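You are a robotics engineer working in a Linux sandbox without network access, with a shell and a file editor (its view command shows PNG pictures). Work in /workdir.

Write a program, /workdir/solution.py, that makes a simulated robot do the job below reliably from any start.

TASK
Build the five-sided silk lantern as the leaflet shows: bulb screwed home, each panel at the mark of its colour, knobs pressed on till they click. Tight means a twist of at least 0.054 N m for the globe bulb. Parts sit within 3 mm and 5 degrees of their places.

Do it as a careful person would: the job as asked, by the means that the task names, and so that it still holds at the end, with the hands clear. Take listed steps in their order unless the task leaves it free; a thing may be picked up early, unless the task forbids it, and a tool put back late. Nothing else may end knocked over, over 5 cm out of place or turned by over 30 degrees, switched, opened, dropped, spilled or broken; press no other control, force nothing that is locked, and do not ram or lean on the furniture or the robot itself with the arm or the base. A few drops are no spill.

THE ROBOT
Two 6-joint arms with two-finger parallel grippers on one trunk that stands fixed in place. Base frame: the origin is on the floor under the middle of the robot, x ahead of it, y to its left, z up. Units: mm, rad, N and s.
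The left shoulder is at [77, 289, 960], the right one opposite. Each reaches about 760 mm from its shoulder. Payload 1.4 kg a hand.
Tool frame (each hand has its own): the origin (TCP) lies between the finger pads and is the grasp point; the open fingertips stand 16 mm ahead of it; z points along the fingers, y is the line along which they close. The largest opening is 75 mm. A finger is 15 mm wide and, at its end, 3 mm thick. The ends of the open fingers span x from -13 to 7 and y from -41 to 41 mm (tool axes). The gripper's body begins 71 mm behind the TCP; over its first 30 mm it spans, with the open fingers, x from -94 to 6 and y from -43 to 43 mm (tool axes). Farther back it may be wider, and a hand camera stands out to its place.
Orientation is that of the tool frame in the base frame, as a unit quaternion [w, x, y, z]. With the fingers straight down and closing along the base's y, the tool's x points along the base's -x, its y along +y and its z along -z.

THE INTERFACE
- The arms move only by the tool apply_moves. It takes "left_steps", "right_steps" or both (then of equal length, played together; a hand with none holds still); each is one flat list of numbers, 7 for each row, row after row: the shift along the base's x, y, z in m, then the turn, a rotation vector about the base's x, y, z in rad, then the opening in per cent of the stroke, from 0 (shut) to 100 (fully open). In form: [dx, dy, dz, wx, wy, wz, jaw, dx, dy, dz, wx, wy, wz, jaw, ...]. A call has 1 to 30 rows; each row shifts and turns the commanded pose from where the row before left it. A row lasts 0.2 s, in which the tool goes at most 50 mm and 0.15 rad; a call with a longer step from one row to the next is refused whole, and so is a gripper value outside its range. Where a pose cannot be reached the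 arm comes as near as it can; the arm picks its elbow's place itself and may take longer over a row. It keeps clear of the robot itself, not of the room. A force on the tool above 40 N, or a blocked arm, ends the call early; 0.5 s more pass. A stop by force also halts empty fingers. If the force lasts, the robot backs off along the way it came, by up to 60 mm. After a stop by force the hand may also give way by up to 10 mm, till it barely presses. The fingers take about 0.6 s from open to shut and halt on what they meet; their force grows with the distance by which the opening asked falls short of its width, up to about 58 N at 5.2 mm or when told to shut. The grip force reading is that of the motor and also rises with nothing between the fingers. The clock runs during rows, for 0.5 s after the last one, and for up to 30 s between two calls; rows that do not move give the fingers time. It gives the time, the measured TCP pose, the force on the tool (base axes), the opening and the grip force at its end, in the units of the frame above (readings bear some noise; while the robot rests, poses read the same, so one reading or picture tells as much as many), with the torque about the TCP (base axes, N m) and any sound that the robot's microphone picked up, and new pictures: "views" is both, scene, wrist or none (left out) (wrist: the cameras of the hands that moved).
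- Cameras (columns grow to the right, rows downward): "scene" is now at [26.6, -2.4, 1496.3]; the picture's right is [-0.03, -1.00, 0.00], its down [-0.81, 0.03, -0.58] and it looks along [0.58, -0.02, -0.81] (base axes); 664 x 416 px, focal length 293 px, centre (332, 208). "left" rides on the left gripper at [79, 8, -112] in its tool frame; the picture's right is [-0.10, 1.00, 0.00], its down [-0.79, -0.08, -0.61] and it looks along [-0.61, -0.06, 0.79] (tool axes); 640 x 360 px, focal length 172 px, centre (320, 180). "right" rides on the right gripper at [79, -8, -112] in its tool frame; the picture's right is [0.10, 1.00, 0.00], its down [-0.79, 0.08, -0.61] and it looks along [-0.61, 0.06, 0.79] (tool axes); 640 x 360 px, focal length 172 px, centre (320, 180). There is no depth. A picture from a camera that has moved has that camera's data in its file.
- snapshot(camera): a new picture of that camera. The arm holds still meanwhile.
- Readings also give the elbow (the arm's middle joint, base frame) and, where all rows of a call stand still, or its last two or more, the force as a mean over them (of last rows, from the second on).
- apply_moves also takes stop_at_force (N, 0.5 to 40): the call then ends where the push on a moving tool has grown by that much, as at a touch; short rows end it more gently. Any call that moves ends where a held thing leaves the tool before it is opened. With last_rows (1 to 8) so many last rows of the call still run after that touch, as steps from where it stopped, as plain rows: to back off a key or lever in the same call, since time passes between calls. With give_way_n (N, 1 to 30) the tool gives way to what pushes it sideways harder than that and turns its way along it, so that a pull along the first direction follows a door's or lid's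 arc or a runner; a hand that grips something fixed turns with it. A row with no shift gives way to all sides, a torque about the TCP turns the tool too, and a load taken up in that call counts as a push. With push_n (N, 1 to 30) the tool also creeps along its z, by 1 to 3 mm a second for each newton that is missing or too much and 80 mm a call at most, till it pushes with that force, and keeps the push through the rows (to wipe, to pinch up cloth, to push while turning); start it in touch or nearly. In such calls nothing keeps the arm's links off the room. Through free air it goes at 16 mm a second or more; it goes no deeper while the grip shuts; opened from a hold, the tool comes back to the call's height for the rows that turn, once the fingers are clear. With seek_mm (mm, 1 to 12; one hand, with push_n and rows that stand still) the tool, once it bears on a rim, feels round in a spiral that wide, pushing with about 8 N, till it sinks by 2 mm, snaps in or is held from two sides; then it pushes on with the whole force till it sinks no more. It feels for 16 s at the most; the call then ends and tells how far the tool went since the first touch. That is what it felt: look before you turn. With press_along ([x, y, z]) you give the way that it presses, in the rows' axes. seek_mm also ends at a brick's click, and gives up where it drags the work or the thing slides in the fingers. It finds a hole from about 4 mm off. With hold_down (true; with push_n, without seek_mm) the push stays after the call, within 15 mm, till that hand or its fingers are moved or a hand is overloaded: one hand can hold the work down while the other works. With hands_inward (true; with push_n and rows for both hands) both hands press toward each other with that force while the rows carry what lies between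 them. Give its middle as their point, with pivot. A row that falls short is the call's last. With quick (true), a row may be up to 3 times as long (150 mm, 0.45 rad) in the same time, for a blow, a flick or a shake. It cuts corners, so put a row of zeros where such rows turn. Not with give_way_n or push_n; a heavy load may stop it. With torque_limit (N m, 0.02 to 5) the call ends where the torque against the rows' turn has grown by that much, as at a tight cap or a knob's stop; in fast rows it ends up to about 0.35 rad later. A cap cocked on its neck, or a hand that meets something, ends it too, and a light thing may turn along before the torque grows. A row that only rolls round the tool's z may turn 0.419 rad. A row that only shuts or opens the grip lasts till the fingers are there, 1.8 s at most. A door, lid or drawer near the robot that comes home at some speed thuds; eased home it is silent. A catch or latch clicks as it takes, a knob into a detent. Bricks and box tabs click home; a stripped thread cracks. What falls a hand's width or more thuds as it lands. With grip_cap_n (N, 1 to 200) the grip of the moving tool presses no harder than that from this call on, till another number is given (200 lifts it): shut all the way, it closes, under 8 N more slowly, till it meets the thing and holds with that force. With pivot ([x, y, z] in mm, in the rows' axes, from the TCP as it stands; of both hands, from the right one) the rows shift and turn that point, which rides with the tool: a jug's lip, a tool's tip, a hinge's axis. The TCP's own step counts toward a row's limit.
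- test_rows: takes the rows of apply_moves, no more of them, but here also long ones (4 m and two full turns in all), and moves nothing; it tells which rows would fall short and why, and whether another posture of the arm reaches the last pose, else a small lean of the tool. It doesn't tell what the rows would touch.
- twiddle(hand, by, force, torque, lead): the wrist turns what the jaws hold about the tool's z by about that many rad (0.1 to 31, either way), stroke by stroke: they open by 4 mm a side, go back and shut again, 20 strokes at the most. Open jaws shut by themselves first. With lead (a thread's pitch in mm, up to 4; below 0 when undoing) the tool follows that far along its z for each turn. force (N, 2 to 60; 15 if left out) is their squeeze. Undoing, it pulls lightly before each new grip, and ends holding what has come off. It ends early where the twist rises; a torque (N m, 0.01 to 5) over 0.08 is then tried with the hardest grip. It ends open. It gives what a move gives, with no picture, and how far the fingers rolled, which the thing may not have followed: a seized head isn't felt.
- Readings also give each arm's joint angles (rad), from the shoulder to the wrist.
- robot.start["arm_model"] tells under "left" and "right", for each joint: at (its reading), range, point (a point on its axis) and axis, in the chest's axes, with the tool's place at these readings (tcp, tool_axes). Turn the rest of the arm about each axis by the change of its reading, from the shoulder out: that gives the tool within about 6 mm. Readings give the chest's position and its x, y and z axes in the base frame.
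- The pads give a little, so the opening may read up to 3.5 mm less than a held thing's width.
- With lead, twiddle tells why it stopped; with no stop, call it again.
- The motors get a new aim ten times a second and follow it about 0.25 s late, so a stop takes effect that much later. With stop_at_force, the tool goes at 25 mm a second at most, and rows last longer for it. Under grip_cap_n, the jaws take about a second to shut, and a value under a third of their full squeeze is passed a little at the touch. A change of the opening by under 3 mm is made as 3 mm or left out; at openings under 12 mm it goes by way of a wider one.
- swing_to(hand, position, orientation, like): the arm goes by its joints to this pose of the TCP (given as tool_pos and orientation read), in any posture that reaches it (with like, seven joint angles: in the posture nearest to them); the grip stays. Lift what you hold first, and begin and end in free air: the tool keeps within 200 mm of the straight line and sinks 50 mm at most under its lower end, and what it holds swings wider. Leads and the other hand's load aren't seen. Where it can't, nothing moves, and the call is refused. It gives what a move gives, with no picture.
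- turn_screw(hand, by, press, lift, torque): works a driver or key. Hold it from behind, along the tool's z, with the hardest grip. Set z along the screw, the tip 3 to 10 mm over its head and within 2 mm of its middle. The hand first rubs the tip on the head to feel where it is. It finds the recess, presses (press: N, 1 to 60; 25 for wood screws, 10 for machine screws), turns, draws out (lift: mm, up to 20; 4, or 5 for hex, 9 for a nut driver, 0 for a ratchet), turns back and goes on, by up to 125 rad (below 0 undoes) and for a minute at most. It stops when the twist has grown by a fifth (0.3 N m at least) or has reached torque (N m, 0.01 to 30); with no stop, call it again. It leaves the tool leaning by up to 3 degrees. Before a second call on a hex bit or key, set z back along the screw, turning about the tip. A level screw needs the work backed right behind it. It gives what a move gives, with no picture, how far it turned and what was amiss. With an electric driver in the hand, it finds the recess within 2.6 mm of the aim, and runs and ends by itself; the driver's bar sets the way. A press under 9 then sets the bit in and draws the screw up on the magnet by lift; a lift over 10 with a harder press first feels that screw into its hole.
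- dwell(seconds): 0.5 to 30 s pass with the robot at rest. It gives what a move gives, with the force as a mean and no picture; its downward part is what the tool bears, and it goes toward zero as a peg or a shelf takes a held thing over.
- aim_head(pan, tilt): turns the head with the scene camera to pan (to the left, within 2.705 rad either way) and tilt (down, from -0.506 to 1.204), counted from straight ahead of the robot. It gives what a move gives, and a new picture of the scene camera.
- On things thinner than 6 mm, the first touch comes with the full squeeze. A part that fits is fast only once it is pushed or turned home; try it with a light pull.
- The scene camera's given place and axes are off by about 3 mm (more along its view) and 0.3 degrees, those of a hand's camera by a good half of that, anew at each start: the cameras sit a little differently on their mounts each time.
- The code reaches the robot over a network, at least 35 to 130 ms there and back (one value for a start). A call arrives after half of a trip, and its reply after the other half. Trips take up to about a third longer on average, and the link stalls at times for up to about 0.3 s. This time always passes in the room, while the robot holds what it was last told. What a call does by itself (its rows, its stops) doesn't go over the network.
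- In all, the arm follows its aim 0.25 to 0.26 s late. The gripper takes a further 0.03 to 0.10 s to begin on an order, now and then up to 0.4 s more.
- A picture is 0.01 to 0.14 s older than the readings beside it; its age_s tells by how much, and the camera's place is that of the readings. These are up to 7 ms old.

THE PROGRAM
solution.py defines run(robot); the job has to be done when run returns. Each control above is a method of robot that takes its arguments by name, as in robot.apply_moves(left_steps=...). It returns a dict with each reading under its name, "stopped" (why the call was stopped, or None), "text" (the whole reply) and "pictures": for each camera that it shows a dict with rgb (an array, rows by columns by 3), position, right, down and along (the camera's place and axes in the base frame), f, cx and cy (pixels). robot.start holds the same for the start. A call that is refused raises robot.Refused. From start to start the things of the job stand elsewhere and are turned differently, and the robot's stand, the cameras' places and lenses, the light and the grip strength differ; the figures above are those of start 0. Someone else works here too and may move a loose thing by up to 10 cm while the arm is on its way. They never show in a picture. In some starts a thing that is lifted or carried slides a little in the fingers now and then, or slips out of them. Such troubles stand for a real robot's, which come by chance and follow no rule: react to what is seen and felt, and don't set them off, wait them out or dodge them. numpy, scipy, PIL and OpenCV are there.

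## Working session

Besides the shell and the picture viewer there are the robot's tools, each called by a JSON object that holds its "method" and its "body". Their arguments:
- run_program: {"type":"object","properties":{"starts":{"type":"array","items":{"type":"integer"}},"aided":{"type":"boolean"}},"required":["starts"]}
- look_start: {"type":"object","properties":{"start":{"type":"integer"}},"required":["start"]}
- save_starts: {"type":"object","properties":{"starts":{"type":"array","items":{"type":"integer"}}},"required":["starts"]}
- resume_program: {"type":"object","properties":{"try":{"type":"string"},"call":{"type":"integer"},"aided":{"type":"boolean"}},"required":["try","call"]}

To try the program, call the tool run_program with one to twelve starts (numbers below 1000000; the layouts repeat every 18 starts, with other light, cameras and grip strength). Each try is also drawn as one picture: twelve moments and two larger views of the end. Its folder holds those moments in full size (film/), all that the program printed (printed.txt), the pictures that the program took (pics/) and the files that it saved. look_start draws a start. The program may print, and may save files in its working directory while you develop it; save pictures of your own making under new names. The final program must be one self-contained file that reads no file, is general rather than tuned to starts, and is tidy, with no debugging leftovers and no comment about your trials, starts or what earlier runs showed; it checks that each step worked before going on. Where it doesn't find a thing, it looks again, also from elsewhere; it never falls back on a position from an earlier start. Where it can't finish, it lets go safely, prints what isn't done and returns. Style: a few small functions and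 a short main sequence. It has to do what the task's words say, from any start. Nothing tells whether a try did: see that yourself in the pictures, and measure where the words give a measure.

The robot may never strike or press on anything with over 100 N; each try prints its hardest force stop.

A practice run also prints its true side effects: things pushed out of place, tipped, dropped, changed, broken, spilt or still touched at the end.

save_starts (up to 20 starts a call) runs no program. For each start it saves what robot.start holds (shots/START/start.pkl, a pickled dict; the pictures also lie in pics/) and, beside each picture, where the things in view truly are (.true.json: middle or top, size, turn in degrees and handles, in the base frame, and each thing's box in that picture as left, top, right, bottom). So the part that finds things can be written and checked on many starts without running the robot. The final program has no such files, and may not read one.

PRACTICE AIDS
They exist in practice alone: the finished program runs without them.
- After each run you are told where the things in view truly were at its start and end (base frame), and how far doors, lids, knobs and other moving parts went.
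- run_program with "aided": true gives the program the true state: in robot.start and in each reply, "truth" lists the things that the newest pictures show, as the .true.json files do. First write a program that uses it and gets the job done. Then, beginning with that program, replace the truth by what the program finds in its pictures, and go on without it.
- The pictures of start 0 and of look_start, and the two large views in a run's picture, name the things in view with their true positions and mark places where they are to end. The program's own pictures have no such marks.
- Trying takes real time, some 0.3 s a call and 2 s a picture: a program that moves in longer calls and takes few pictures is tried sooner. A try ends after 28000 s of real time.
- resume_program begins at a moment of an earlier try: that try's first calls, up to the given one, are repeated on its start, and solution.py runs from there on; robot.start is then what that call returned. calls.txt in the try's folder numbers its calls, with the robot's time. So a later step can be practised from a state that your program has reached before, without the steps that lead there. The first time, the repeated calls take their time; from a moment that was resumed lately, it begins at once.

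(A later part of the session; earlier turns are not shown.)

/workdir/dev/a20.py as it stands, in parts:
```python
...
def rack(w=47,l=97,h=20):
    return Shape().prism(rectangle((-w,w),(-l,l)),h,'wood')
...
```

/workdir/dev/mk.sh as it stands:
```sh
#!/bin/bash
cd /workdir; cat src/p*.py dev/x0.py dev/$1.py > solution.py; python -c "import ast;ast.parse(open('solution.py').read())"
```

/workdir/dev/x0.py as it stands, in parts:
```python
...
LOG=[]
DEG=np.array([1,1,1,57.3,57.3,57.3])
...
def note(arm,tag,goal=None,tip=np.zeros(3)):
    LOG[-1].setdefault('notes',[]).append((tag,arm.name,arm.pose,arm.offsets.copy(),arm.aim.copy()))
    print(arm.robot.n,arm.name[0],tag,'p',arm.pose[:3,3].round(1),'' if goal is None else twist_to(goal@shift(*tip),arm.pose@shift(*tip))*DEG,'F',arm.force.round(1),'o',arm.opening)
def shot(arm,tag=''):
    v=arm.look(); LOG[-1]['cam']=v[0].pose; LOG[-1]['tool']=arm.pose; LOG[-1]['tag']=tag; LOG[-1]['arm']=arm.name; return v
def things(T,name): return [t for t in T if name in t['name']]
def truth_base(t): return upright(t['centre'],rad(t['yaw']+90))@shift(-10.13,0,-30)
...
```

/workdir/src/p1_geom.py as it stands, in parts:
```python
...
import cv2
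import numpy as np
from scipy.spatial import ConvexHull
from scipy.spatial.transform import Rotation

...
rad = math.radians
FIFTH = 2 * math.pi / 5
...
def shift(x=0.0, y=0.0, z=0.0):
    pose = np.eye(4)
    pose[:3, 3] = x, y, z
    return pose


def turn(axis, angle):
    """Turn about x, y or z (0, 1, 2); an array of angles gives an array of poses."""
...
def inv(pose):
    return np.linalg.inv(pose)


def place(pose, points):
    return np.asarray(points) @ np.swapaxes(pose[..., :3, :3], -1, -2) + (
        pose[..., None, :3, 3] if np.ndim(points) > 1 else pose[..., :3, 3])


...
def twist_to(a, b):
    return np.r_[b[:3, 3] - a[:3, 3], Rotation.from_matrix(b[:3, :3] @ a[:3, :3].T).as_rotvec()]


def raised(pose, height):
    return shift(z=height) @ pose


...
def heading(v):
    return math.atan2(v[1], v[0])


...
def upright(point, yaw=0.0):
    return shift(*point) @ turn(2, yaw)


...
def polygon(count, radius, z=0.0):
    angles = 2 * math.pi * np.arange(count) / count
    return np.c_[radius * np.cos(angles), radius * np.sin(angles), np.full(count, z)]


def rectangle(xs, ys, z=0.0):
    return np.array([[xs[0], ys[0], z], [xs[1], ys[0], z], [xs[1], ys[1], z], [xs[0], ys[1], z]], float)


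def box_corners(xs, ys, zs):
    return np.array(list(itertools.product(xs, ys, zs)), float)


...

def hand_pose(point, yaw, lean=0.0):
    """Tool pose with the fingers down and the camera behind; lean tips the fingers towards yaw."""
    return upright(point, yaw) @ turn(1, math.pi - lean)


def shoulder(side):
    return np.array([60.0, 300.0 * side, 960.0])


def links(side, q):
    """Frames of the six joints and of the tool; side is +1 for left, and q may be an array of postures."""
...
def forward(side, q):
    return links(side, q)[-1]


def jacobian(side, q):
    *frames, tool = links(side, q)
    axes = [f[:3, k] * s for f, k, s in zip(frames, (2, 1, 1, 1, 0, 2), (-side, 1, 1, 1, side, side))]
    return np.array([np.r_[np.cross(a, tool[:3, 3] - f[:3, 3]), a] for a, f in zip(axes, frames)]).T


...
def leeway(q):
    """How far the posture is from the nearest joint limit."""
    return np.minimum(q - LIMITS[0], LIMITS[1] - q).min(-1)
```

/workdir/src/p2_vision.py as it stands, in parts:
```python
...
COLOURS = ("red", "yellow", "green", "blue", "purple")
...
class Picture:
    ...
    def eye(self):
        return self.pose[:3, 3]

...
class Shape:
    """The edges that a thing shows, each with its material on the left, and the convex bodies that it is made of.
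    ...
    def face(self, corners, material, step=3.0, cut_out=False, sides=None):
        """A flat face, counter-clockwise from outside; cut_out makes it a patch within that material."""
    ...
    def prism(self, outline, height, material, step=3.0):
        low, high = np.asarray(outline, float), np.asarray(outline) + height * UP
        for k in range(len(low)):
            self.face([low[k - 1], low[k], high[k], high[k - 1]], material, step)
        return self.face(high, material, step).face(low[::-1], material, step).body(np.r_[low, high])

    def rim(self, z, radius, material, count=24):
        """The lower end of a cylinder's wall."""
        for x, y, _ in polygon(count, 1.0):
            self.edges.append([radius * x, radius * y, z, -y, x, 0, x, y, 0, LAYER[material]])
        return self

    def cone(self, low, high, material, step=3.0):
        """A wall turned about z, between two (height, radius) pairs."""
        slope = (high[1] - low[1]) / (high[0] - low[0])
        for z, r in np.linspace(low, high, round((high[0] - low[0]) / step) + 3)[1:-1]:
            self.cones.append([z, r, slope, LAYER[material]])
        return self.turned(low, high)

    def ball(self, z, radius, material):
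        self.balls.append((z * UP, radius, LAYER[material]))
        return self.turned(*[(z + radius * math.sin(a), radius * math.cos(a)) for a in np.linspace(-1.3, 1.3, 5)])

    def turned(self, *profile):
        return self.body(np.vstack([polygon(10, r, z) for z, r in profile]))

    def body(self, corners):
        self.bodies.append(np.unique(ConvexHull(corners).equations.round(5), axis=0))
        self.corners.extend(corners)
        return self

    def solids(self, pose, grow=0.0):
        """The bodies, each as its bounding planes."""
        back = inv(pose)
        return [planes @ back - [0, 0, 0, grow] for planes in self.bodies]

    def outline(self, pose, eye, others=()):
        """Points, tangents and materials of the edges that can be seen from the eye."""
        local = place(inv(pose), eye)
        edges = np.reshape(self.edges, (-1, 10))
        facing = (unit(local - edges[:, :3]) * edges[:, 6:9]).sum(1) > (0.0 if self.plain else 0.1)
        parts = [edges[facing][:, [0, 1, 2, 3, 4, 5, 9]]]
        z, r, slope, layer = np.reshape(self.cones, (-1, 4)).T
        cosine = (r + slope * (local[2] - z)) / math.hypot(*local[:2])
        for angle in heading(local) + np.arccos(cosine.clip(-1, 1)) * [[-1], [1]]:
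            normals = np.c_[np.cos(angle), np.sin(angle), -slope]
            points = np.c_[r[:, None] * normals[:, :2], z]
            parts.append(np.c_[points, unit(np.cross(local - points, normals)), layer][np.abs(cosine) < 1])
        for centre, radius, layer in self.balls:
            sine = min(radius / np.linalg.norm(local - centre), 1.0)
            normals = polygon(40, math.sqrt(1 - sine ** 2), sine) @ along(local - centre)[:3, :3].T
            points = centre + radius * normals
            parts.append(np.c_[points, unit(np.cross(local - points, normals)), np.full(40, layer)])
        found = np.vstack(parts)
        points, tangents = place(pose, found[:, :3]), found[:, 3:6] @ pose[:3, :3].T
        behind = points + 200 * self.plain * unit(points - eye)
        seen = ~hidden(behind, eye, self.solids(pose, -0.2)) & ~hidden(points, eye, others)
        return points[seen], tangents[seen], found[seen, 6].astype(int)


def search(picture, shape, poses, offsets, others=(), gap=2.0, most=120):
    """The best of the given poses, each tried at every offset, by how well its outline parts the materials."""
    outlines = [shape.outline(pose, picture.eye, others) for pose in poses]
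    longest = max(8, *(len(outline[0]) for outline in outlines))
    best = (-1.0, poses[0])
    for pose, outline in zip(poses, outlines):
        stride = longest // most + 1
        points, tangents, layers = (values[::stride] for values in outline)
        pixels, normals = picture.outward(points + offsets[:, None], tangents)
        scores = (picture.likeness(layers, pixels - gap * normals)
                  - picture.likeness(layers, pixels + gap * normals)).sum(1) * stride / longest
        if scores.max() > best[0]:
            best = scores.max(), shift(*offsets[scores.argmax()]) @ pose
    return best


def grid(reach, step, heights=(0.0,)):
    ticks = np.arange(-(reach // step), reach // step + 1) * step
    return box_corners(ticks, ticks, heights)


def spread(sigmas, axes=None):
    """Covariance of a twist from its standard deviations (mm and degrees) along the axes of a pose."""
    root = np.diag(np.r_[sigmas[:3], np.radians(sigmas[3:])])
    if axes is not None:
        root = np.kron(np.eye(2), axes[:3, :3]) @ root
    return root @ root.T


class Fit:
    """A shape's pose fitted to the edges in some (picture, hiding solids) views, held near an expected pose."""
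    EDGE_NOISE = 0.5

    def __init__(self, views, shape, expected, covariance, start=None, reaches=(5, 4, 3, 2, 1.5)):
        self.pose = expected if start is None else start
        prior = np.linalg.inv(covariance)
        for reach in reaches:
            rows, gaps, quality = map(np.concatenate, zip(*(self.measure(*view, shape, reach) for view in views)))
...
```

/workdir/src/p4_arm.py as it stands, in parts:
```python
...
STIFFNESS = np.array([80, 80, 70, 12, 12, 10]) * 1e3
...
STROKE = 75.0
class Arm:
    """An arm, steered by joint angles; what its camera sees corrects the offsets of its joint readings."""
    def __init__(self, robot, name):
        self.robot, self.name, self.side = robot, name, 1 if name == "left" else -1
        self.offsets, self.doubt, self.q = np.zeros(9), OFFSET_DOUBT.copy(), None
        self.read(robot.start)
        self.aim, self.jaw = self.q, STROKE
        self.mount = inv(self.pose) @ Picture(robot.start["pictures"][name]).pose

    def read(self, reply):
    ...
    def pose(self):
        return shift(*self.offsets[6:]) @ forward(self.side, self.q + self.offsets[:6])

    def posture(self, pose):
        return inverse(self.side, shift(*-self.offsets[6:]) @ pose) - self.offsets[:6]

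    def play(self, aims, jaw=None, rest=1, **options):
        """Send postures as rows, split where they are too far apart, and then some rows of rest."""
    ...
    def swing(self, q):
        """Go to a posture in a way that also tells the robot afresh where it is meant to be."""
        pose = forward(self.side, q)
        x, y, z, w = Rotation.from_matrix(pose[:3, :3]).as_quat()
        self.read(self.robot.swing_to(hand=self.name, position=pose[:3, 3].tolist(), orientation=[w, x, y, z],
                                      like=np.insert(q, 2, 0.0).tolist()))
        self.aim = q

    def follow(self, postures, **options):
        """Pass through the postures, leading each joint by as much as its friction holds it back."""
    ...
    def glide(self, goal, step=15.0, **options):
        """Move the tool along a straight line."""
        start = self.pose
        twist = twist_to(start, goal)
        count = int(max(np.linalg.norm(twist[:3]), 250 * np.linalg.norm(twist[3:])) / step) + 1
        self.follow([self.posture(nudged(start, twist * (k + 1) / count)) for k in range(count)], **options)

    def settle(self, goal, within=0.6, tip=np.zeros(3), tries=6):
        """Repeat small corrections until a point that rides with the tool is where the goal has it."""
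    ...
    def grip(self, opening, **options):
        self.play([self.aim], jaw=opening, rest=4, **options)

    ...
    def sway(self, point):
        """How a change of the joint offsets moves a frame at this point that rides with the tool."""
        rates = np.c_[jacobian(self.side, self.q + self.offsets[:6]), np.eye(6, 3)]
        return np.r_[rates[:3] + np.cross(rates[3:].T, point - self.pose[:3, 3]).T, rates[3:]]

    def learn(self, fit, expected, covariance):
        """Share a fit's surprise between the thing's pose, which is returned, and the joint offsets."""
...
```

View /workdir/tmp/a.png

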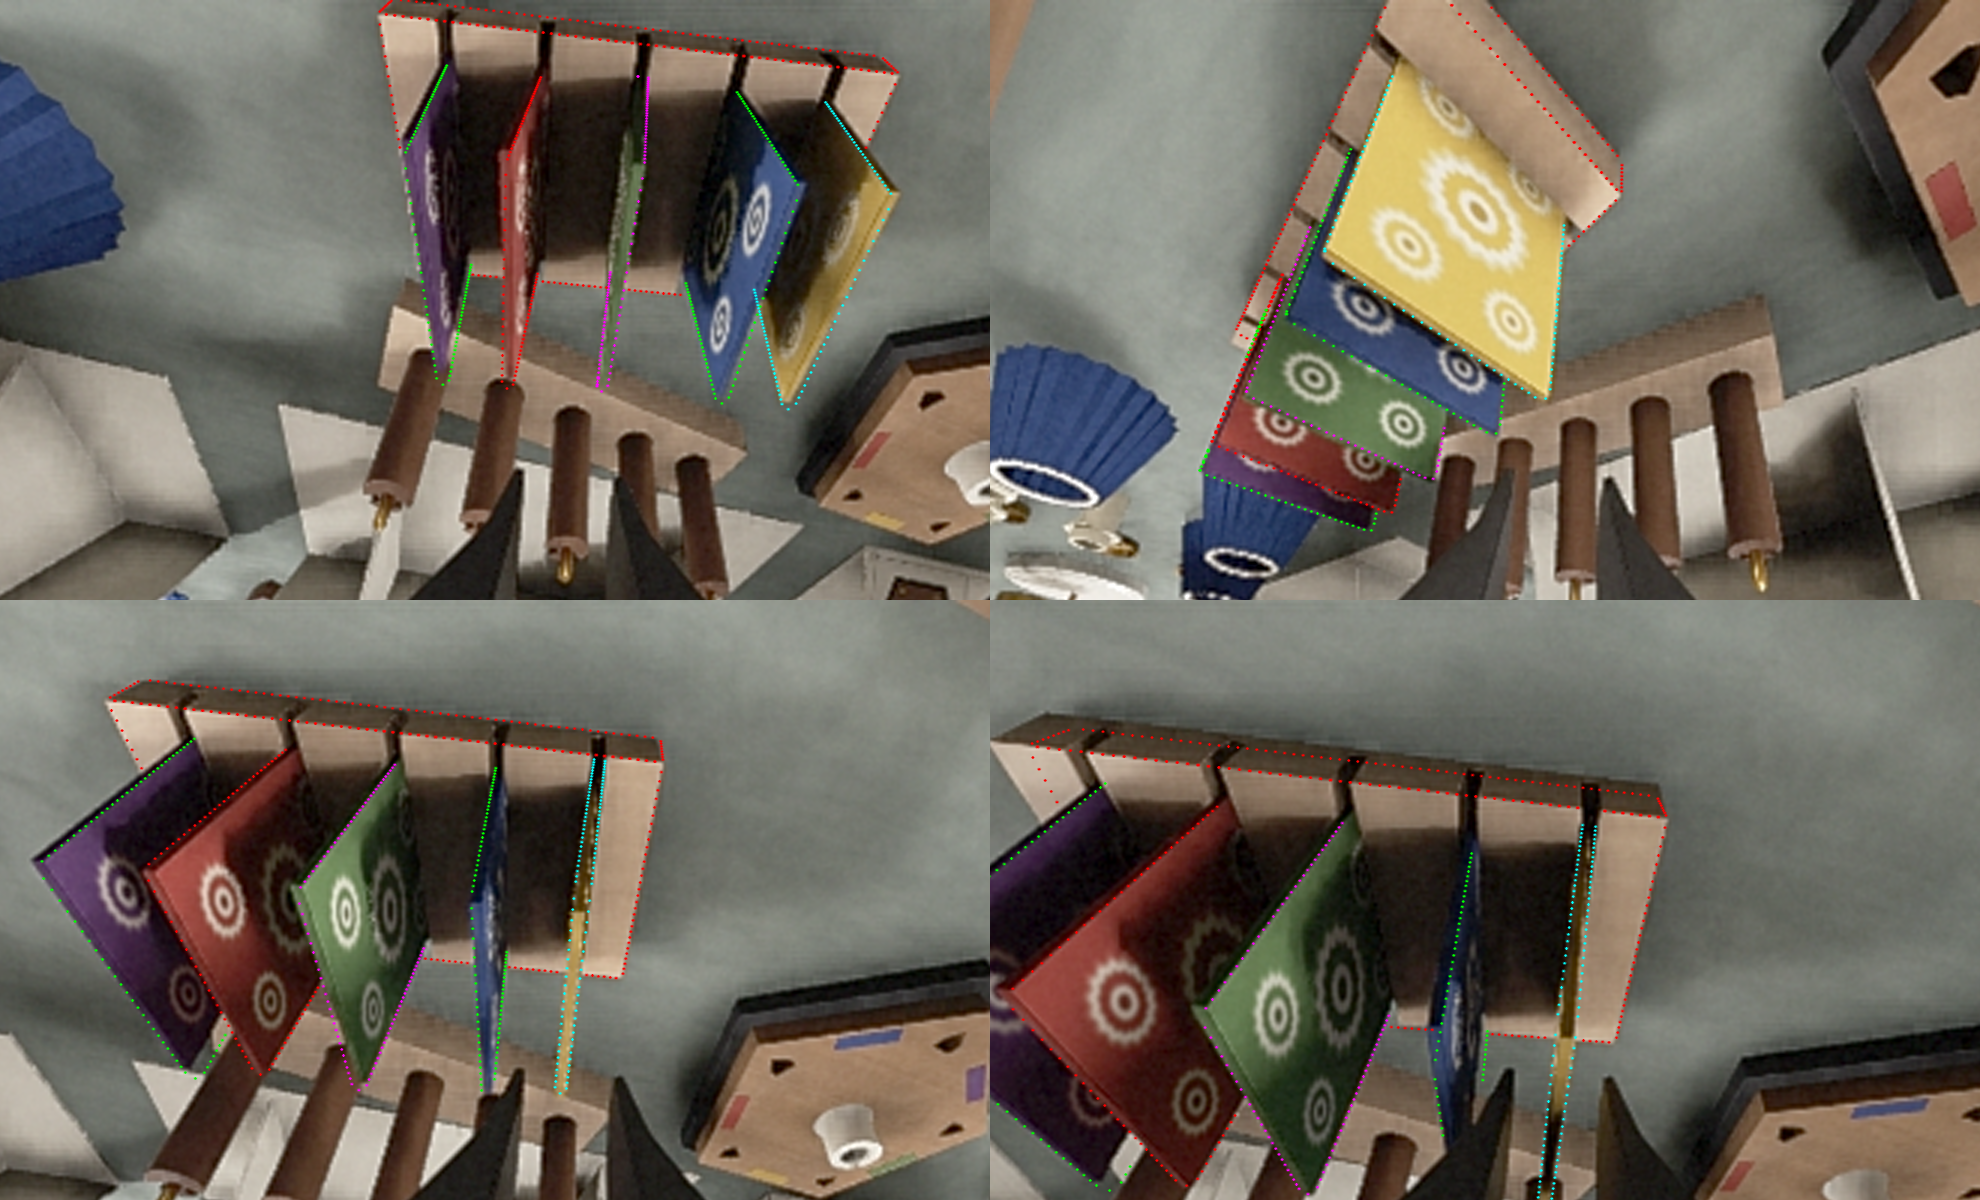

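```bash
cd /workdir
python - <<'EOF'
s=open('src/p2_vision.py').read()
old=s[s.index("    def solids(self, pose, grow=0.0):"):s.index("    def outline(self, pose, eye, others=()):")]
new='''    def solids(self, pose, grow=0.0):
        """The bodies, each as its bounding planes."""
        back = inv(pose)
        return [planes @ back - [0, 0, 0, grow] for planes in self.bodies]

    def distance(self, pose, points):
        """How far the points are from the bodies at the least."""
        local = place(inv(pose), points)
        found = np.maximum(local - np.max(self.corners, 0), np.min(self.corners, 0) - local).max(-1)
        near = found < 70
        found[near] = np.maximum(found[near], np.min(
            [(local[near] @ planes[:, :3].T + planes[:, 3]).max(-1) for planes in self.bodies], 0))
        return found

'''
s=s.replace(old,new)
s=s.replace('''def search(picture, shape''','''class Group:
    """Shapes that are fast to each other, each given with its pose in the group's frame."""

    def __init__(self, *members):
        self.members = list(members)

    def solids(self, pose, grow=0.0):
        return [solid for shape, at in self.members for solid in shape.solids(pose @ at, grow)]

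    def distance(self, pose, points):
        return np.min([shape.distance(pose @ at, points) for shape, at in self.members], 0)

    def outline(self, pose, eye, others=()):
        solids = [shape.solids(pose @ at, -0.3) for shape, at in self.members]
        parts = [shape.outline(pose @ at, eye, sum(solids[:k] + solids[k + 1:], list(others)))
                 for k, (shape, at) in enumerate(self.members)]
        return tuple(map(np.concatenate, zip(*parts)))


def search(picture, shape''')
open('src/p2_vision.py','w').write(s)
EOF
cat > src/p3_parts.py <<'EOF'
# ---------------------------------------------------------------- the parts (origins on their undersides)

TABLE, DECK, SOCKET_TOP, HOLE_RADIUS = 740.0, 34.2, 60.0, 72.2
POST_HEIGHT, PIN_LENGTH, TENON_LENGTH = 111.7, 18.2, 14.0
PANEL_HEIGHT, RING_HEIGHT, GLOBE_HEIGHT, KNOB_HEIGHT = 110.0, 10.0, 44.5, 10.4
KEY = np.array([[-5.4, -6.3, 0], [1.0, -6.3, 0], [8.35, 0, 0], [1.0, 6.3, 0], [-5.4, 6.3, 0]])


def corner(k):
    return turn(2, k * FIFTH) @ shift(HOLE_RADIUS, 0, DECK)


def side(k):
    """Frame in the middle between posts k and k + 1, with x along the side."""
    return turn(2, (k + 0.5) * FIFTH) @ shift(HOLE_RADIUS * math.cos(FIFTH / 2), 0, DECK) @ turn(2, math.pi / 2)


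def base_shape():
    shape = Shape().face(polygon(5, 95.06, DECK), "wood")
    for k in range(5):
        shape.face(place(side(k), rectangle((-16, 16), (-16.6, -7.2))), "wood", cut_out=True, sides=(1, 2, 3))
        shape.face(place(corner(k), KEY), "wood", cut_out=True)
    shape.body(np.r_[polygon(5, 95.06), polygon(5, 95.06, DECK)]).body(np.r_[polygon(5, 106), polygon(5, 106, 16)])
    return shape.turned((DECK, 18.5), (SOCKET_TOP + 1, 16))


def post_shape():
    shape = Shape().cone((0, 11.3), (POST_HEIGHT, 11.3), "walnut").rim(0, 11.3, "walnut")
    shape.cone((POST_HEIGHT, 2.87), (POST_HEIGHT + PIN_LENGTH - 3, 2.87), "brass", 1.5)
    return shape.turned((POST_HEIGHT, 2), (POST_HEIGHT + PIN_LENGTH, 1)).turned((-TENON_LENGTH, 6), (0, 6))


def ring_shape():
    shape = Shape().face(polygon(5, 93.0, RING_HEIGHT), "wood").face(polygon(5, 50.2, RING_HEIGHT), "wood", cut_out=True)
    band = [polygon(5, radius, z)[:2] for radius in (50.2, 93.0) for z in (0, RING_HEIGHT)]
    for k in range(5):
        shape.face(polygon(8, 3.9) + polygon(5, HOLE_RADIUS, RING_HEIGHT)[k], "wood", cut_out=True)
        shape.body(place(turn(2, k * FIFTH), np.vstack(band)))
    return shape


def bulb_shape():
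    shape = Shape(plain=True).ball(GLOBE_HEIGHT, 20.5, "white").cone((12.4, 9.9), (35, 18.1), "white")
    return shape.rim(12.4, 9.9, "white").turned((0, 6.2), (12.4, 6.2))


def gripper_shape(opening):
    """The fingers and the body of a hand, in the tool frame."""
    shape = Shape().body(box_corners((-96, 10), (-50, 50), (-200, -68)))
    for sign in (-1, 1):
        sections = [box_corners((back, 7), (sign * opening / 2, sign * (opening / 2 + thick)), [z])
                    for z, back, thick in ((17, -9, 3), (-10, -26, 9), (-70, -94, 26))]
        shape.body(np.vstack(sections[:2])).body(np.vstack(sections[1:]))
    return shape


BASE, POST, RING, BULB = base_shape(), post_shape(), ring_shape(), bulb_shape()
KNOB = Shape(plain=True).ball(KNOB_HEIGHT, 9.75, "brass").cone((0, 6.5), (7, 9.1), "brass", 1.5).rim(0, 6.5, "brass")
PANELS = {colour: Shape(plain=True).prism(rectangle((-37, 37), (-2, 2)), PANEL_HEIGHT, colour) for colour in COLOURS}
POST_RACK = Shape().prism(rectangle((-27.5, 27.5), (-115, 115)), 30, "wood")
PANEL_RACK = Shape().prism(rectangle((-46, 46), (-95.7, 95.7)), 23, "wood")
POST_BORES = [shift(0, 45 * k, 18) for k in range(-2, 3)]
PANEL_SLOTS = [shift(0, 36 * k, 6) for k in range(-2, 3)]


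EOF
cat > dev/a21.py <<'EOF'
from util import *
# true kinematic envelope check: view an end-of-run large picture
import re
for l in open('/workdir/tmp/layouts.txt'):
    if 'start' in l or 'base' in l or 'bulb' in l or 'ring' in l: print(l.rstrip()[:90])
EOF
cd dev; python a21.py | head -80; ls ../runs/010_start1; cat ../runs/010_start1/calls.txt | head -5
```

```text
--- start 0
   five-sided crown ring [580.0, 177.0, 745.0] [177.0, 168.0, 10.0] -89.0 0 {}
   globe bulb [564.0, 357.0, 756.0] [41.0, 41.0, 65.0] 150.0 70 {}
   lantern base [547.0, -46.0, 770.0] [202.0, 192.0, 60.0] -94.0 0 {}
--- start 1
   five-sided crown ring [386.0, 137.0, 745.0] [177.0, 168.0, 10.0] -102.0 0 {}
   globe bulb [391.0, 316.0, 756.0] [41.0, 41.0, 65.0] 115.0 70 {}
   lantern base [378.0, -112.0, 770.0] [202.0, 192.0, 60.0] 84.0 0 {}
--- start 2
   five-sided crown ring [462.0, 75.0, 745.0] [177.0, 168.0, 10.0] -90.0 0 {}
   globe bulb [445.0, 250.0, 756.0] [41.0, 41.0, 65.0] 75.0 69 {}
   lantern base [385.0, -187.0, 770.0] [202.0, 192.0, 60.0] -173.0 0 {}
--- start 3
   five-sided crown ring [414.0, 128.0, 745.0] [177.0, 168.0, 10.0] -86.0 0 {}
   globe bulb [302.0, 276.0, 756.0] [41.0, 41.0, 65.0] -57.0 69 {}
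   lantern base [353.0, -152.0, 770.0] [202.0, 192.0, 60.0] -94.0 0 {}
--- start 4
   five-sided crown ring [523.0, 287.0, 745.0] [177.0, 168.0, 10.0] 94.0 0 {}
   globe bulb [499.0, 422.0, 756.0] [41.0, 41.0, 65.0] -120.0 70 {}
   lantern base [488.0, 45.0, 770.0] [202.0, 192.0, 60.0] -84.0 0 {}
--- start 5
   five-sided crown ring [459.0, 109.0, 745.0] [177.0, 168.0, 10.0] -90.0 0 {}
   globe bulb [456.0, 291.0, 756.0] [41.0, 41.0, 65.0] -93.0 69 {}
   lantern base [383.0, -102.0, 770.0] [202.0, 192.0, 60.0] 89.0 0 {}
--- start 6
   five-sided crown ring [420.0, 119.0, 745.0] [177.0, 168.0, 10.0] -88.0 0 {}
   globe bulb [292.0, 283.0, 757.0] [41.0, 41.0, 65.0] 178.0 69 {}
   lantern base [321.0, -136.0, 770.0] [202.0, 192.0, 60.0] 111.0 0 {}
--- start 7
   five-sided crown ring [515.0, 188.0, 745.0] [177.0, 168.0, 10.0] -89.0 0 {}
   globe bulb [544.0, 345.0, 756.0] [41.0, 41.0, 65.0] 124.0 70 {}
   lantern base [473.0, -95.0, 770.0] [202.0, 192.0, 60.0] 168.0 0 {}
--- start 8
   five-sided crown ring [397.0, 122.0, 745.0] [177.0, 168.0, 10.0] -92.0 0 {}
   globe bulb [288.0, 293.0, 757.0] [41.0, 41.0, 65.0] -65.0 69 {}
   lantern base [394.0, -98.0, 770.0] [202.0, 192.0, 60.0] -91.0 0 {}
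--- start 9
   five-sided crown ring [511.0, 231.0, 745.0] [177.0, 168.0, 10.0] -83.0 0 {}
   globe bulb [514.0, 412.0, 756.0] [41.0, 41.0, 65.0] 62.0 70 {}
   lantern base [427.0, -33.0, 770.0] [202.0, 192.0, 60.0] 97.0 0 {}
--- start 10
   five-sided crown ring [467.0, 236.0, 745.0] [177.0, 168.0, 10.0] -89.0 0 {}
   globe bulb [392.0, 357.0, 756.0] [41.0, 41.0, 65.0] -100.0 70 {}
   lantern base [450.0, -13.0, 770.0] [202.0, 192.0, 60.0] -90.0 0 {}
--- start 11
   five-sided crown ring [502.0, 89.0, 745.0] [177.0, 168.0, 10.0] 178.0 0 {}
   globe bulb [537.0, 308.0, 756.0] [41.0, 41.0, 65.0] 112.0 70 {}
   lantern base [490.0, -120.0, 770.0] [202.0, 192.0, 60.0] -90.0 0 {}
--- start 12
   five-sided crown ring [391.0, 306.0, 745.0] [177.0, 168.0, 10.0] -179.0 0 {}
   globe bulb [450.0, 468.0, 756.0] [41.0, 41.0, 65.0] -29.0 69 {}
   lantern base [347.0, 73.0, 770.0] [202.0, 192.0, 60.0] 2.0 0 {}
--- start 13
   five-sided crown ring [406.0, 133.0, 745.0] [177.0, 168.0, 10.0] -104.0 0 {}
   globe bulb [308.0, 312.0, 756.0] [41.0, 41.0, 65.0] 84.0 70 {}
   lantern base [329.0, -149.0, 770.0] [202.0, 192.0, 60.0] 167.0 0 {}
--- start 14
   five-sided crown ring [456.0, 196.0, 745.0] [177.0, 168.0, 10.0] -86.0 0 {}
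   globe bulb [316.0, 399.0, 756.0] [41.0, 41.0, 65.0] 156.0 69 {}
   lantern base [431.0, -105.0, 770.0] [202.0, 192.0, 60.0] -94.0 0 {}
--- start 15
   five-sided crown ring [420.0, 219.0, 745.0] [177.0, 168.0, 10.0] -90.0 0 {}
   globe bulb [415.0, 377.0, 756.0] [41.0, 41.0, 65.0] -130.0 70 {}
   lantern base [383.0, -8.0, 770.0] [202.0, 192.0, 60.0] 81.0 0 {}
--- start 16
   five-sided crown ring [512.0, 179.0, 745.0] [177.0, 168.0, 10.0] -89.0 0 {}
   globe bulb [548.0, 346.0, 756.0] [41.0, 41.0, 65.0] 94.0 70 {}
   lantern base [426.0, -31.0, 770.0] [202.0, 192.0, 60.0] -88.0 0 {}
--- start 17
   five-sided crown ring [564.0, 280.0, 745.0] [177.0, 168.0, 10.0] -90.0 0 {}
   globe bulb [579.0, 412.0, 756.0] [41.0, 41.0, 65.0] -108.0 69 {}
   lantern base [460.0, 6.0, 770.0] [202.0, 192.0, 60.0] -178.0 0 {}
calls.txt
film
film.png
log.pkl
pics
printed.txt
solution.py
1 1.2 s swing_to
2 2.4 s swing_to
3 2.6 s test_rows
4 2.7 s test_rows
5 2.8 s test_rows
```

View /workdir/runs/010_start1/film.png

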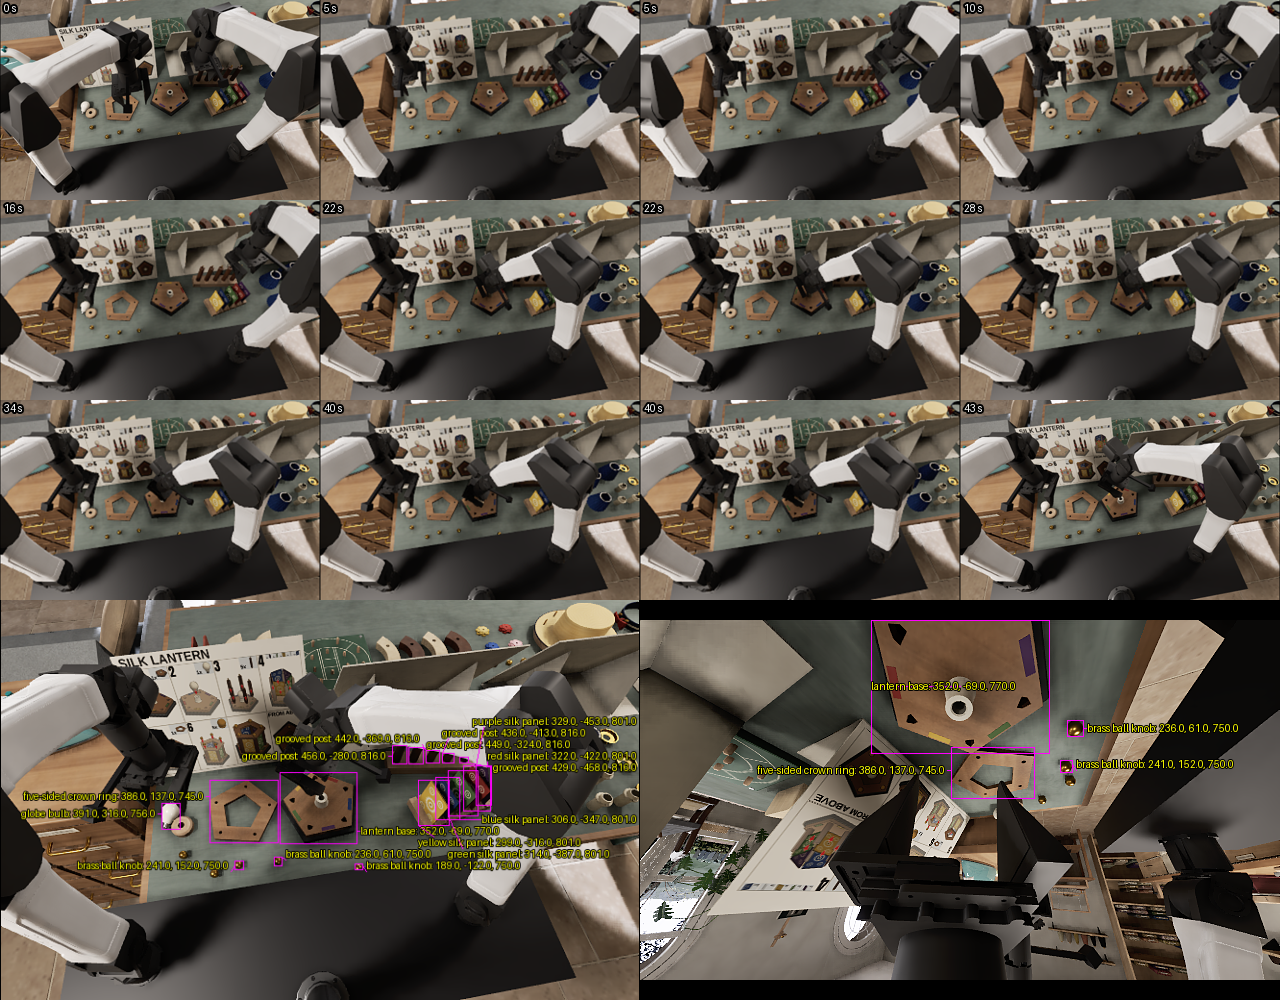

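```bash
cd /workdir; python - <<'EOF'
s=open('src/p2_vision.py').read()
old=s[s.index("def spread(sigmas, axes=None):"):s.index("class Fit:")]
new='''def spread(sigmas, about=np.eye(4), thing=None):
    """Covariance of a thing's twist from standard deviations (mm and degrees) along and about a frame's axes."""
    root = np.kron(np.eye(2), about[:3, :3]) * np.r_[sigmas[:3], np.radians(sigmas[3:])]
    if thing is not None:
        root[:3] += np.cross(root[3:].T, thing[:3, 3] - about[:3, 3]).T
    return root @ root.T


'''
s=s.replace(old,new)
s=s.replace('''    def outline(self, pose, eye, others=()):
        """Points, tangents''','''    def filling(self):
        """Points about a finger's width apart that fill the bodies."""
        ticks = [np.linspace(a, b, int((b - a) / 14) + 2) for a, b in zip(np.min(self.corners, 0), np.max(self.corners, 0))]
        points = box_corners(*ticks)
        return np.r_[points[self.distance(np.eye(4), points) < 4], self.corners[::3]]

    def outline(self, pose, eye, others=()):
        """Points, tangents''')
open('src/p2_vision.py','w').write(s)
s=open('src/p1_geom.py').read()
s=s.replace('''import numpy as np
''','''import numpy as np
from scipy.sparse.csgraph import dijkstra
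''')
s=s.replace('''def hand_pose(point, yaw, lean=0.0):
    """Tool pose with the fingers down and the camera behind; lean tips the fingers towards yaw."""
    return upright(point, yaw) @ turn(1, math.pi - lean)
''','''def hand_pose(point, yaw, lean=0.0):
    """Tool pose with the fingers down and the camera behind; lean tips the fingers towards yaw."""
    return upright(point, yaw) @ turn(1, math.pi - lean)


def hand_poses(point, yaws, leans):
    """The tool poses for all pairs of these yaws and leans, in degrees."""
    return hand_pose(point, *np.radians(list(itertools.product(yaws, leans))).T)
''')
open('src/p1_geom.py','w').write(s)
s=open('src/p4_arm.py').read()
s=s.replace("self.aim, self.jaw = self.q, STROKE","self.aim, self.jaw, self.held, self.hold = self.q, STROKE, None, None")
open('src/p4_arm.py','w').write(s)
EOF
cat > src/p5_room.py <<'EOF'
# ---------------------------------------------------------------- the room, and ways through it

# Balls that cover an arm: the link that carries each, its centre there and its radius.
ARM_BALLS = np.array([[2, 120, 0, 60, 40], [2, 185, 0, 60, 40], [3, 0, 0, 0, 42], [4, 35, 0, 0, 34], [4, -20, 0, 0, 34],
                      [6, -44, 0, -135, 38], [6, 35, 0, -122, 26], [6, 84, 0, -120, 28],
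                      *[[6, x, y, -92, 24] for x in (-74, -44, -14) for y in (-28, 28)]])
# Sections of a finger: height in the tool frame, thickness, and where its back edge is.
FINGER = ((14.5, 3, -6), (8, 4.5, -9), (0, 6, -14), (-10, 8.5, -21), (-20, 12, -32), (-32, 17, -45), (-48, 23, -62))
TRUNK = Shape().body(box_corners((-300, 138), (-420, 420), (600, 865)))
for y in (-300, 300):
    TRUNK.body(np.r_[polygon(12, 66, 800), polygon(12, 66, 1030)] + [60, y, 0])


class Thing:
    def __init__(self, name, shape, pose, doubt=None):
        self.name, self.shape, self.pose, self.doubt = name, shape, pose, doubt


def arm_balls(arm, postures, opening, load=()):
    """Centres and radii of balls that cover an arm with its fingers, and the points of a load in the tool frame."""
    fingers = [[6, x, sign * (opening + thick) / 2, z, thick / 2]
               for z, thick, back in FINGER for x in np.linspace(back, 6 - thick / 2, 3) for sign in (-1, 1)]
    balls = np.array([*ARM_BALLS, *fingers, *[[6, *point, 2] for point in load]])
    frames = np.stack(links(arm.side, postures + arm.offsets[:6]), -3)[..., balls[:, 0].astype(int), :3, :]
    return np.einsum("...ij,...j", frames, np.c_[balls[:, 1:4], np.ones(len(balls))]) + arm.offsets[6:], balls[:, 4]


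class Room:
    """The two arms, the loose things and the furniture."""

    def __init__(self, robot):
        self.robot, self.things, self.furniture = robot, [], [Thing("trunk", TRUNK, np.eye(4))]
        self.left, self.right = self.arms = Arm(robot, "left"), Arm(robot, "right")

    def other(self, arm):
        return self.left if arm is self.right else self.right

    def solids(self, *but):
        return [solid for thing in self.things if thing not in but for solid in thing.shape.solids(thing.pose, 0.5)]

    def clearance(self, arm, postures, opening, load=(), but=()):
        """For each posture, the gap between the arm and all else; the fingertips may come down to the table."""
        centres, radii = arm_balls(arm, postures, opening, load)
        gaps = centres[..., 2] - TABLE + np.where(radii < 3, 6, 0)
        for thing in self.things + self.furniture:
            if thing not in but and thing is not arm.held:
                gaps = np.minimum(gaps, thing.shape.distance(thing.pose, centres))
        other = self.other(arm)
        for centre, radius in zip(*arm_balls(other, other.q, other.opening)):
            if radius > 8:
                gaps = np.minimum(gaps, np.linalg.norm(centres - centre, axis=-1) - radius - 25)
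        return (gaps - radii).min(-1)

    def choose(self, arm, poses, opening, costs=0.0, but=()):
        """Of rows of tool poses, the row that is best reached with room to spare, and its merit (below 0: none)."""
        postures = arm.posture(poses)
        merit = np.minimum(leeway(postures).min(1) - 0.05, 0.25) / 0.25
        good = merit > 0
        if good.any():
            gaps = self.clearance(arm, postures[good], opening, but=but).min(1)
            merit[good] = np.minimum(merit[good], np.minimum(gaps - 1, 12) / 12)
        merit = np.where(merit > 0, merit / (1 + costs), merit)
        return merit.argmax(), merit.max()

    def route(self, arm, goal, margin=16.0):
        """Postures that lead to the goal posture past everything, from a roadmap that is checked as needed."""
        load = place(arm.hold, arm.held.shape.filling()) if arm.held else ()
        opening = max(arm.opening, 0 if arm.held else arm.jaw)
        ends = np.array([arm.q, goal])
        at_ends = self.clearance(arm, ends, opening, load) - 1.5

        def free(postures):
            allowed = (at_ends + 40 * np.abs(postures[:, None] - ends).max(-1)).min(1)
            return self.clearance(arm, postures, opening, load) > np.minimum(allowed, margin)

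        random, nodes = np.random.default_rng(0), ends
        blocked = set()
        for scatter in (0.0, 0.12, 0.25, 0.4, 0.6):
            fresh = ends[0] + random.uniform(-0.1, 1.1, (150, 1)) * (goal - ends[0]) + random.normal(0, scatter, (150, 6))
            fresh = fresh[leeway(fresh) > 0.05][:150 * (scatter > 0)]
            nodes = np.r_[nodes, fresh[free(fresh)]] if len(fresh) else nodes
            lengths = np.linalg.norm((nodes[:, None] - nodes) * [1, 1, 1, 0.5, 0.5, 0.25], axis=2) + 0.15
            for _ in range(80):
                for a, b in blocked:
                    lengths[a, b] = lengths[b, a] = np.inf
                before, path = dijkstra(lengths, indices=1, return_predecessors=True)[1], [0]
                while path[-1] != 1 and before[path[-1]] >= 0:
                    path.append(before[path[-1]])
                if path[-1] != 1:
                    break
                bad = [(a, b) for a, b in zip(path, path[1:])
                       if not free(np.linspace(nodes[a], nodes[b], int(lengths[a, b] / 0.025))).all()]
                if not bad:
                    return nodes[path[1:]]
                blocked.update(bad)
        return None

    def go(self, arm, pose, jaw=None):
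        """Take the tool to a pose in free air."""
        arm.jaw = arm.jaw if jaw is None else jaw
        path = self.route(arm, arm.posture(pose))
        if path is None:
            raise Setback("no way for the %s arm" % arm.name)
        arm.follow([q for q in path for _ in range(2)][:-1])


class Setback(Exception):
    """A step did not work out."""


EOF
cat >> dev/x0.py <<'EOF'
def truth_room(robot,foot=((515,348),(521,-77))):
    room=Room(robot); T=robot.truth; loose=spread([3,3,.3,.1,.1,1.5])
    room.base=Thing('base',Group((BASE,np.eye(4))),truth_base(things(T,'base')[0]),spread([.3,.3,.3,.1,.1,.2]))
    ps=things(T,'post'); c=np.mean([t['centre'] for t in ps],0); P=upright((c[0],c[1],740),rad(ps[0]['yaw']))
    room.post_rack=Thing('post rack',POST_RACK,P,loose); room.posts=[Thing('post',POST,P@b,spread([1.5,1.5,.5,1,1,1])) for b in POST_BORES]
    ps=things(T,'panel'); c=np.mean([t['centre'] for t in ps],0); P=upright((c[0],c[1],740),rad(ps[0]['yaw']))
    room.panel_rack=Thing('panel rack',PANEL_RACK,P,loose)
    room.panels={t['name'].split()[0]:Thing(t['name'],PANELS[t['name'].split()[0]],upright(t['centre'],rad(t['yaw']))@shift(z=-55),None) for t in ps}
    t=things(T,'ring')[0]; room.ring=Thing('ring',RING,upright((*t['centre'][:2],740),rad(t['yaw']+90))@shift(-8.9),loose)
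    room.knobs=[Thing('knob',KNOB,upright((*t['centre'][:2],740)),spread([3,3,.3,.1,.1,.1])) for t in things(T,'knob')]
    room.things=[room.base,room.post_rack,room.panel_rack,room.ring,*room.posts,*room.panels.values(),*room.knobs]
    a,b=np.array(foot,float); F=upright((*a,740),heading(b-a)+math.pi/2)
    room.furniture.append(Thing('boards',Shape().body([[x,y,z] for y in(0,-425) for x,z in((0,0),(155,260),(300,0),(300,260))]).body(box_corners((35,300),(-480,-1500),(0,265))).body(box_corners((-600,300),(50,600),(0,90))),F))
    return room
def observe(room,arm,thing,shape=None,reach=10,turns=(0,),but=(),view=None,tag=''):
    shape=shape or thing.shape
    pic,hand=view or shot(arm,thing.name)
    oth=hand+room.solids(thing,arm.held,*but)+(arm.held.shape.solids(arm.pose@arm.hold,1.5) if arm.held else [])
    sc,P=search(pic,shape,[thing.pose@turn(2,rad(a)) for a in turns],grid(reach,max(1,reach/8)),oth)
    sw=arm.sway(thing.pose[:3,3]); f=Fit([(pic,oth)],shape,thing.pose,thing.doubt+sw@arm.doubt@sw.T,P)
    print(arm.robot.n,'see',thing.name,round(sc,2),f.count,round(f.share,2),twist_to(thing.pose,f.pose)*DEG)
    LOG[-1].setdefault('fits',[]).append((thing.name,inv(pic.pose)@f.pose))
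    if f.share>0.5: thing.pose=arm.learn(f,thing.pose,thing.doubt)
    return f
def see_held(arm,sig,view=None,oth=()):
    pic,hand=view or shot(arm,'held'); pic.pose=arm.pose@arm.mount; hand=gripper_shape(arm.opening).solids(arm.pose,1.0)
    E=arm.pose@arm.hold; f=Fit([(pic,hand+list(oth))],arm.held.shape,E,spread(sig,arm.pose,E))
    print(arm.robot.n,'held',f.count,round(f.share,2),twist_to(arm.hold,inv(arm.pose)@f.pose)*DEG,'sd',np.sqrt(np.diag(f.covariance))*DEG)
    LOG[-1].setdefault('fits',[]).append((arm.held.name,inv(pic.pose)@f.pose))
    if f.share>0.4: arm.hold=inv(arm.pose)@f.pose
    return f
def press(arm,force,rows=4,base=None):
    q=arm.q if base is None else base
    arm.play(np.linspace(arm.aim,q+jacobian(arm.side,arm.q).T@np.array([0,0,-force,0,0,0.])/STIFFNESS,rows+1)[1:],rest=2)
def rel(arm,goal,tag):
    print(arm.robot.n,arm.name[0],tag,twist_to(goal,arm.pose@arm.hold)*DEG,'F',arm.force.round(1),'o',arm.opening)
EOF
cat > dev/e7.py <<'EOF'
@guard
def run(robot):
    room=truth_room(robot); L,R=room.arms; base=room.base
    L.swing(L.posture(hand_pose((250,420,970),0))); R.swing(R.posture(hand_pose((330,-300,960),rad(20))))
    room.go(R,hand_pose((380,-130,900),rad(20),rad(20))); observe(room,R,base,reach=24,turns=(-6,-3,0,3,6))
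    for n,k in enumerate((2,3,1,4,0)):
        post=room.posts[n]; seat=base.pose@corner(k)
        leans=(0,10,20,30,40); G=hand_poses((0,0,100),range(0,360,5),leans); cost=np.tile(np.array(leans)/60,72)
        st=np.array([post.pose,raised(post.pose,45),raised(seat,45),seat,raised(seat,70)])
        i,m=room.choose(R,st@G[:,None],32,cost,but=[post]); g=G[i]; print('post',k,'yaw',i//5*5,'lean',leans[i%5],m)
        if m<0: continue
        room.go(R,raised(post.pose@g,55),jaw=32)
        v=shot(R,'rack'); rack=room.post_rack; left=[p for p in room.posts[n:]]; ats=[inv(rack.pose)@p.pose for p in left]
        observe(room,R,rack,Group((POST_RACK,np.eye(4)),*[(POST,a) for a in ats]),but=left,view=v,turns=(-2,0,2))
        for p,a in zip(left,ats): p.pose=rack.pose@a
        R.glide(raised(post.pose@g,22),8); observe(room,R,post,reach=3)
        R.settle(raised(post.pose@g,20),0.8); R.glide(post.pose@g,5); note(R,'at',post.pose@g)
        R.hold=inv(R.pose)@post.pose; R.hold[1,3]-=place(R.hold,np.array([0,0,100.]))[1]; R.held=post; R.grip(0); note(R,'gripped',post.pose@g)
        R.glide(raised(R.pose,48),8); see_held(R,(2,2,2,1,3,.1))
        room.go(R,raised(seat,45)@inv(R.hold)); v=shot(R); observe(room,R,base,view=v); see_held(R,(1,1,1,.5,1,.1),v); seat=base.pose@corner(k)
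        R.glide(raised(seat,19)@inv(R.hold),6); v=shot(R); observe(room,R,base,view=v,reach=3); see_held(R,(1,1,1,.5,1,.1),v); seat=base.pose@corner(k)
        tip=R.hold[:3,3]; R.settle(raised(seat,17)@inv(R.hold),0.6,tip); rel(R,seat,'settled')
        for h in (12,8,4,0):
            R.follow([R.posture(raised(seat,h)@inv(R.hold))]); rel(R,seat,'down %d'%h)
        a=R.aim
        for F in (4,8,14,20):
            press(R,F,base=a); rel(R,seat,'press %d'%F)
        press(R,0,base=a); rel(R,seat,'relaxed')
        if n<2:
            for F in (-6,-12): press(R,F,base=a); rel(R,seat,'pull %d'%F)
            press(R,15,base=a); press(R,0,base=a); rel(R,seat,'relaxed')
        shot(R,'in'); R.grip(32); R.held=None; note(R,'open'); R.glide(raised(R.pose,60),10)
        room.things.remove(post); base.shape.members.append((POST,corner(k))); observe(room,R,base,reach=3)
    room.go(R,hand_pose((300,-150,950),rad(20),rad(30))); observe(room,R,base,reach=3)
    room.go(R,hand_pose((260,-400,980),0))
EOF
dev/mk.sh e7; cat > dev/a22.py <<'EOF'
from util import *
exec(open('x0.py').read())
class Fake:
    Refused=Exception
    def __init__(s,n): s.start=pickle.load(open(f'/workdir/shots/{n}/start.pkl','rb')); s.truth=json.load(open(f'/workdir/shots/{n}/pics/000_scene.true.json'))['things']
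robot=Fake(1); room=truth_room(robot); L,R=room.arms; base=room.base
L.q=L.posture(hand_pose((250,420,970),0)); R.q=R.posture(hand_pose((330,-300,960),rad(20)))
for n,k in enumerate((2,3,1,4,0)):
    post=room.posts[n]; seat=base.pose@corner(k); t=time.time()
    leans=(0,10,20,30,40); G=hand_poses((0,0,100),range(0,360,5),leans); cost=np.tile(np.array(leans)/60,72)
    st=np.array([post.pose,raised(post.pose,45),raised(seat,45),seat,raised(seat,70)])
    i,m=room.choose(R,st@G[:,None],32,cost,but=[post]); g=G[i]; print('post',post.pose[:3,3],k,'yaw',i//5*5,'lean',leans[i%5],m,time.time()-t); t=time.time()
    R.jaw=R.opening=32; p=room.route(R,R.posture(raised(post.pose@g,55))); print(None if p is None else forward(-1,p)[:,:3,3],time.time()-t); t=time.time()
    R.q=R.posture(raised(post.pose@g,48)); R.held=post; R.hold=inv(g); R.opening=22
    p=room.route(R,R.posture(raised(seat@g,45))); print(None if p is None else forward(-1,p)[:,:3,3],time.time()-t)
    R.held=None; R.q=R.posture(raised(seat@g,60)); room.things.remove(post); base.shape.members.append((POST,corner(k)))
EOF
cd dev; python a22.py
```

```text
post [ 454.93 -279.68  758.  ] 2 yaw 95 lean 20 0.6899060626337201 0.05420947074890137
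[[ 440.18 -230.12  921.97]
 [ 454.93 -279.68  913.  ]] 0.3084108829498291
[[ 441.73 -161.37  919.2 ]] 0.013262033462524414
post [ 448.66 -324.24  758.  ] 3 yaw 285 lean 20 0.40051116886030663 0.02916264533996582
[[ 428.65 -182.67  967.02]
 [ 448.66 -324.24  913.  ]] 0.15248346328735352
[[401.87 -82.96 936.09]
 [450.6  -76.96 919.2 ]] 0.3910675048828125
post [ 442.4 -368.8  758. ] 1 yaw 225 lean 0 1.0 0.11555051803588867
[[ 432.36 -334.19 1045.62]
 [ 442.4  -368.8   913.  ]] 0.6255359649658203
[[ 358.71 -179.02  919.2 ]] 0.01566934585571289
post [ 436.14 -413.36  758.  ] 4 yaw 245 lean 10 0.8571428571428571 0.05960559844970703
[[ 405.95 -202.79  951.34]
 [ 436.14 -413.36  913.  ]] 0.3280658721923828
[[ 478.89  -76.22 1087.49]
 [ 373.06  -42.44  919.2 ]] 2.5337324142456055
post [ 429.87 -457.92  758.  ] 0 yaw 120 lean 0 0.9998265427749227 0.11097526550292969
[[ 465.04 -312.42  990.66]
 [ 429.87 -457.92  913.  ]] 0.2753326892852783
[[ 307.73 -184.81  928.32]
 [ 316.27 -105.51  919.2 ]] 1.971379280090332
```

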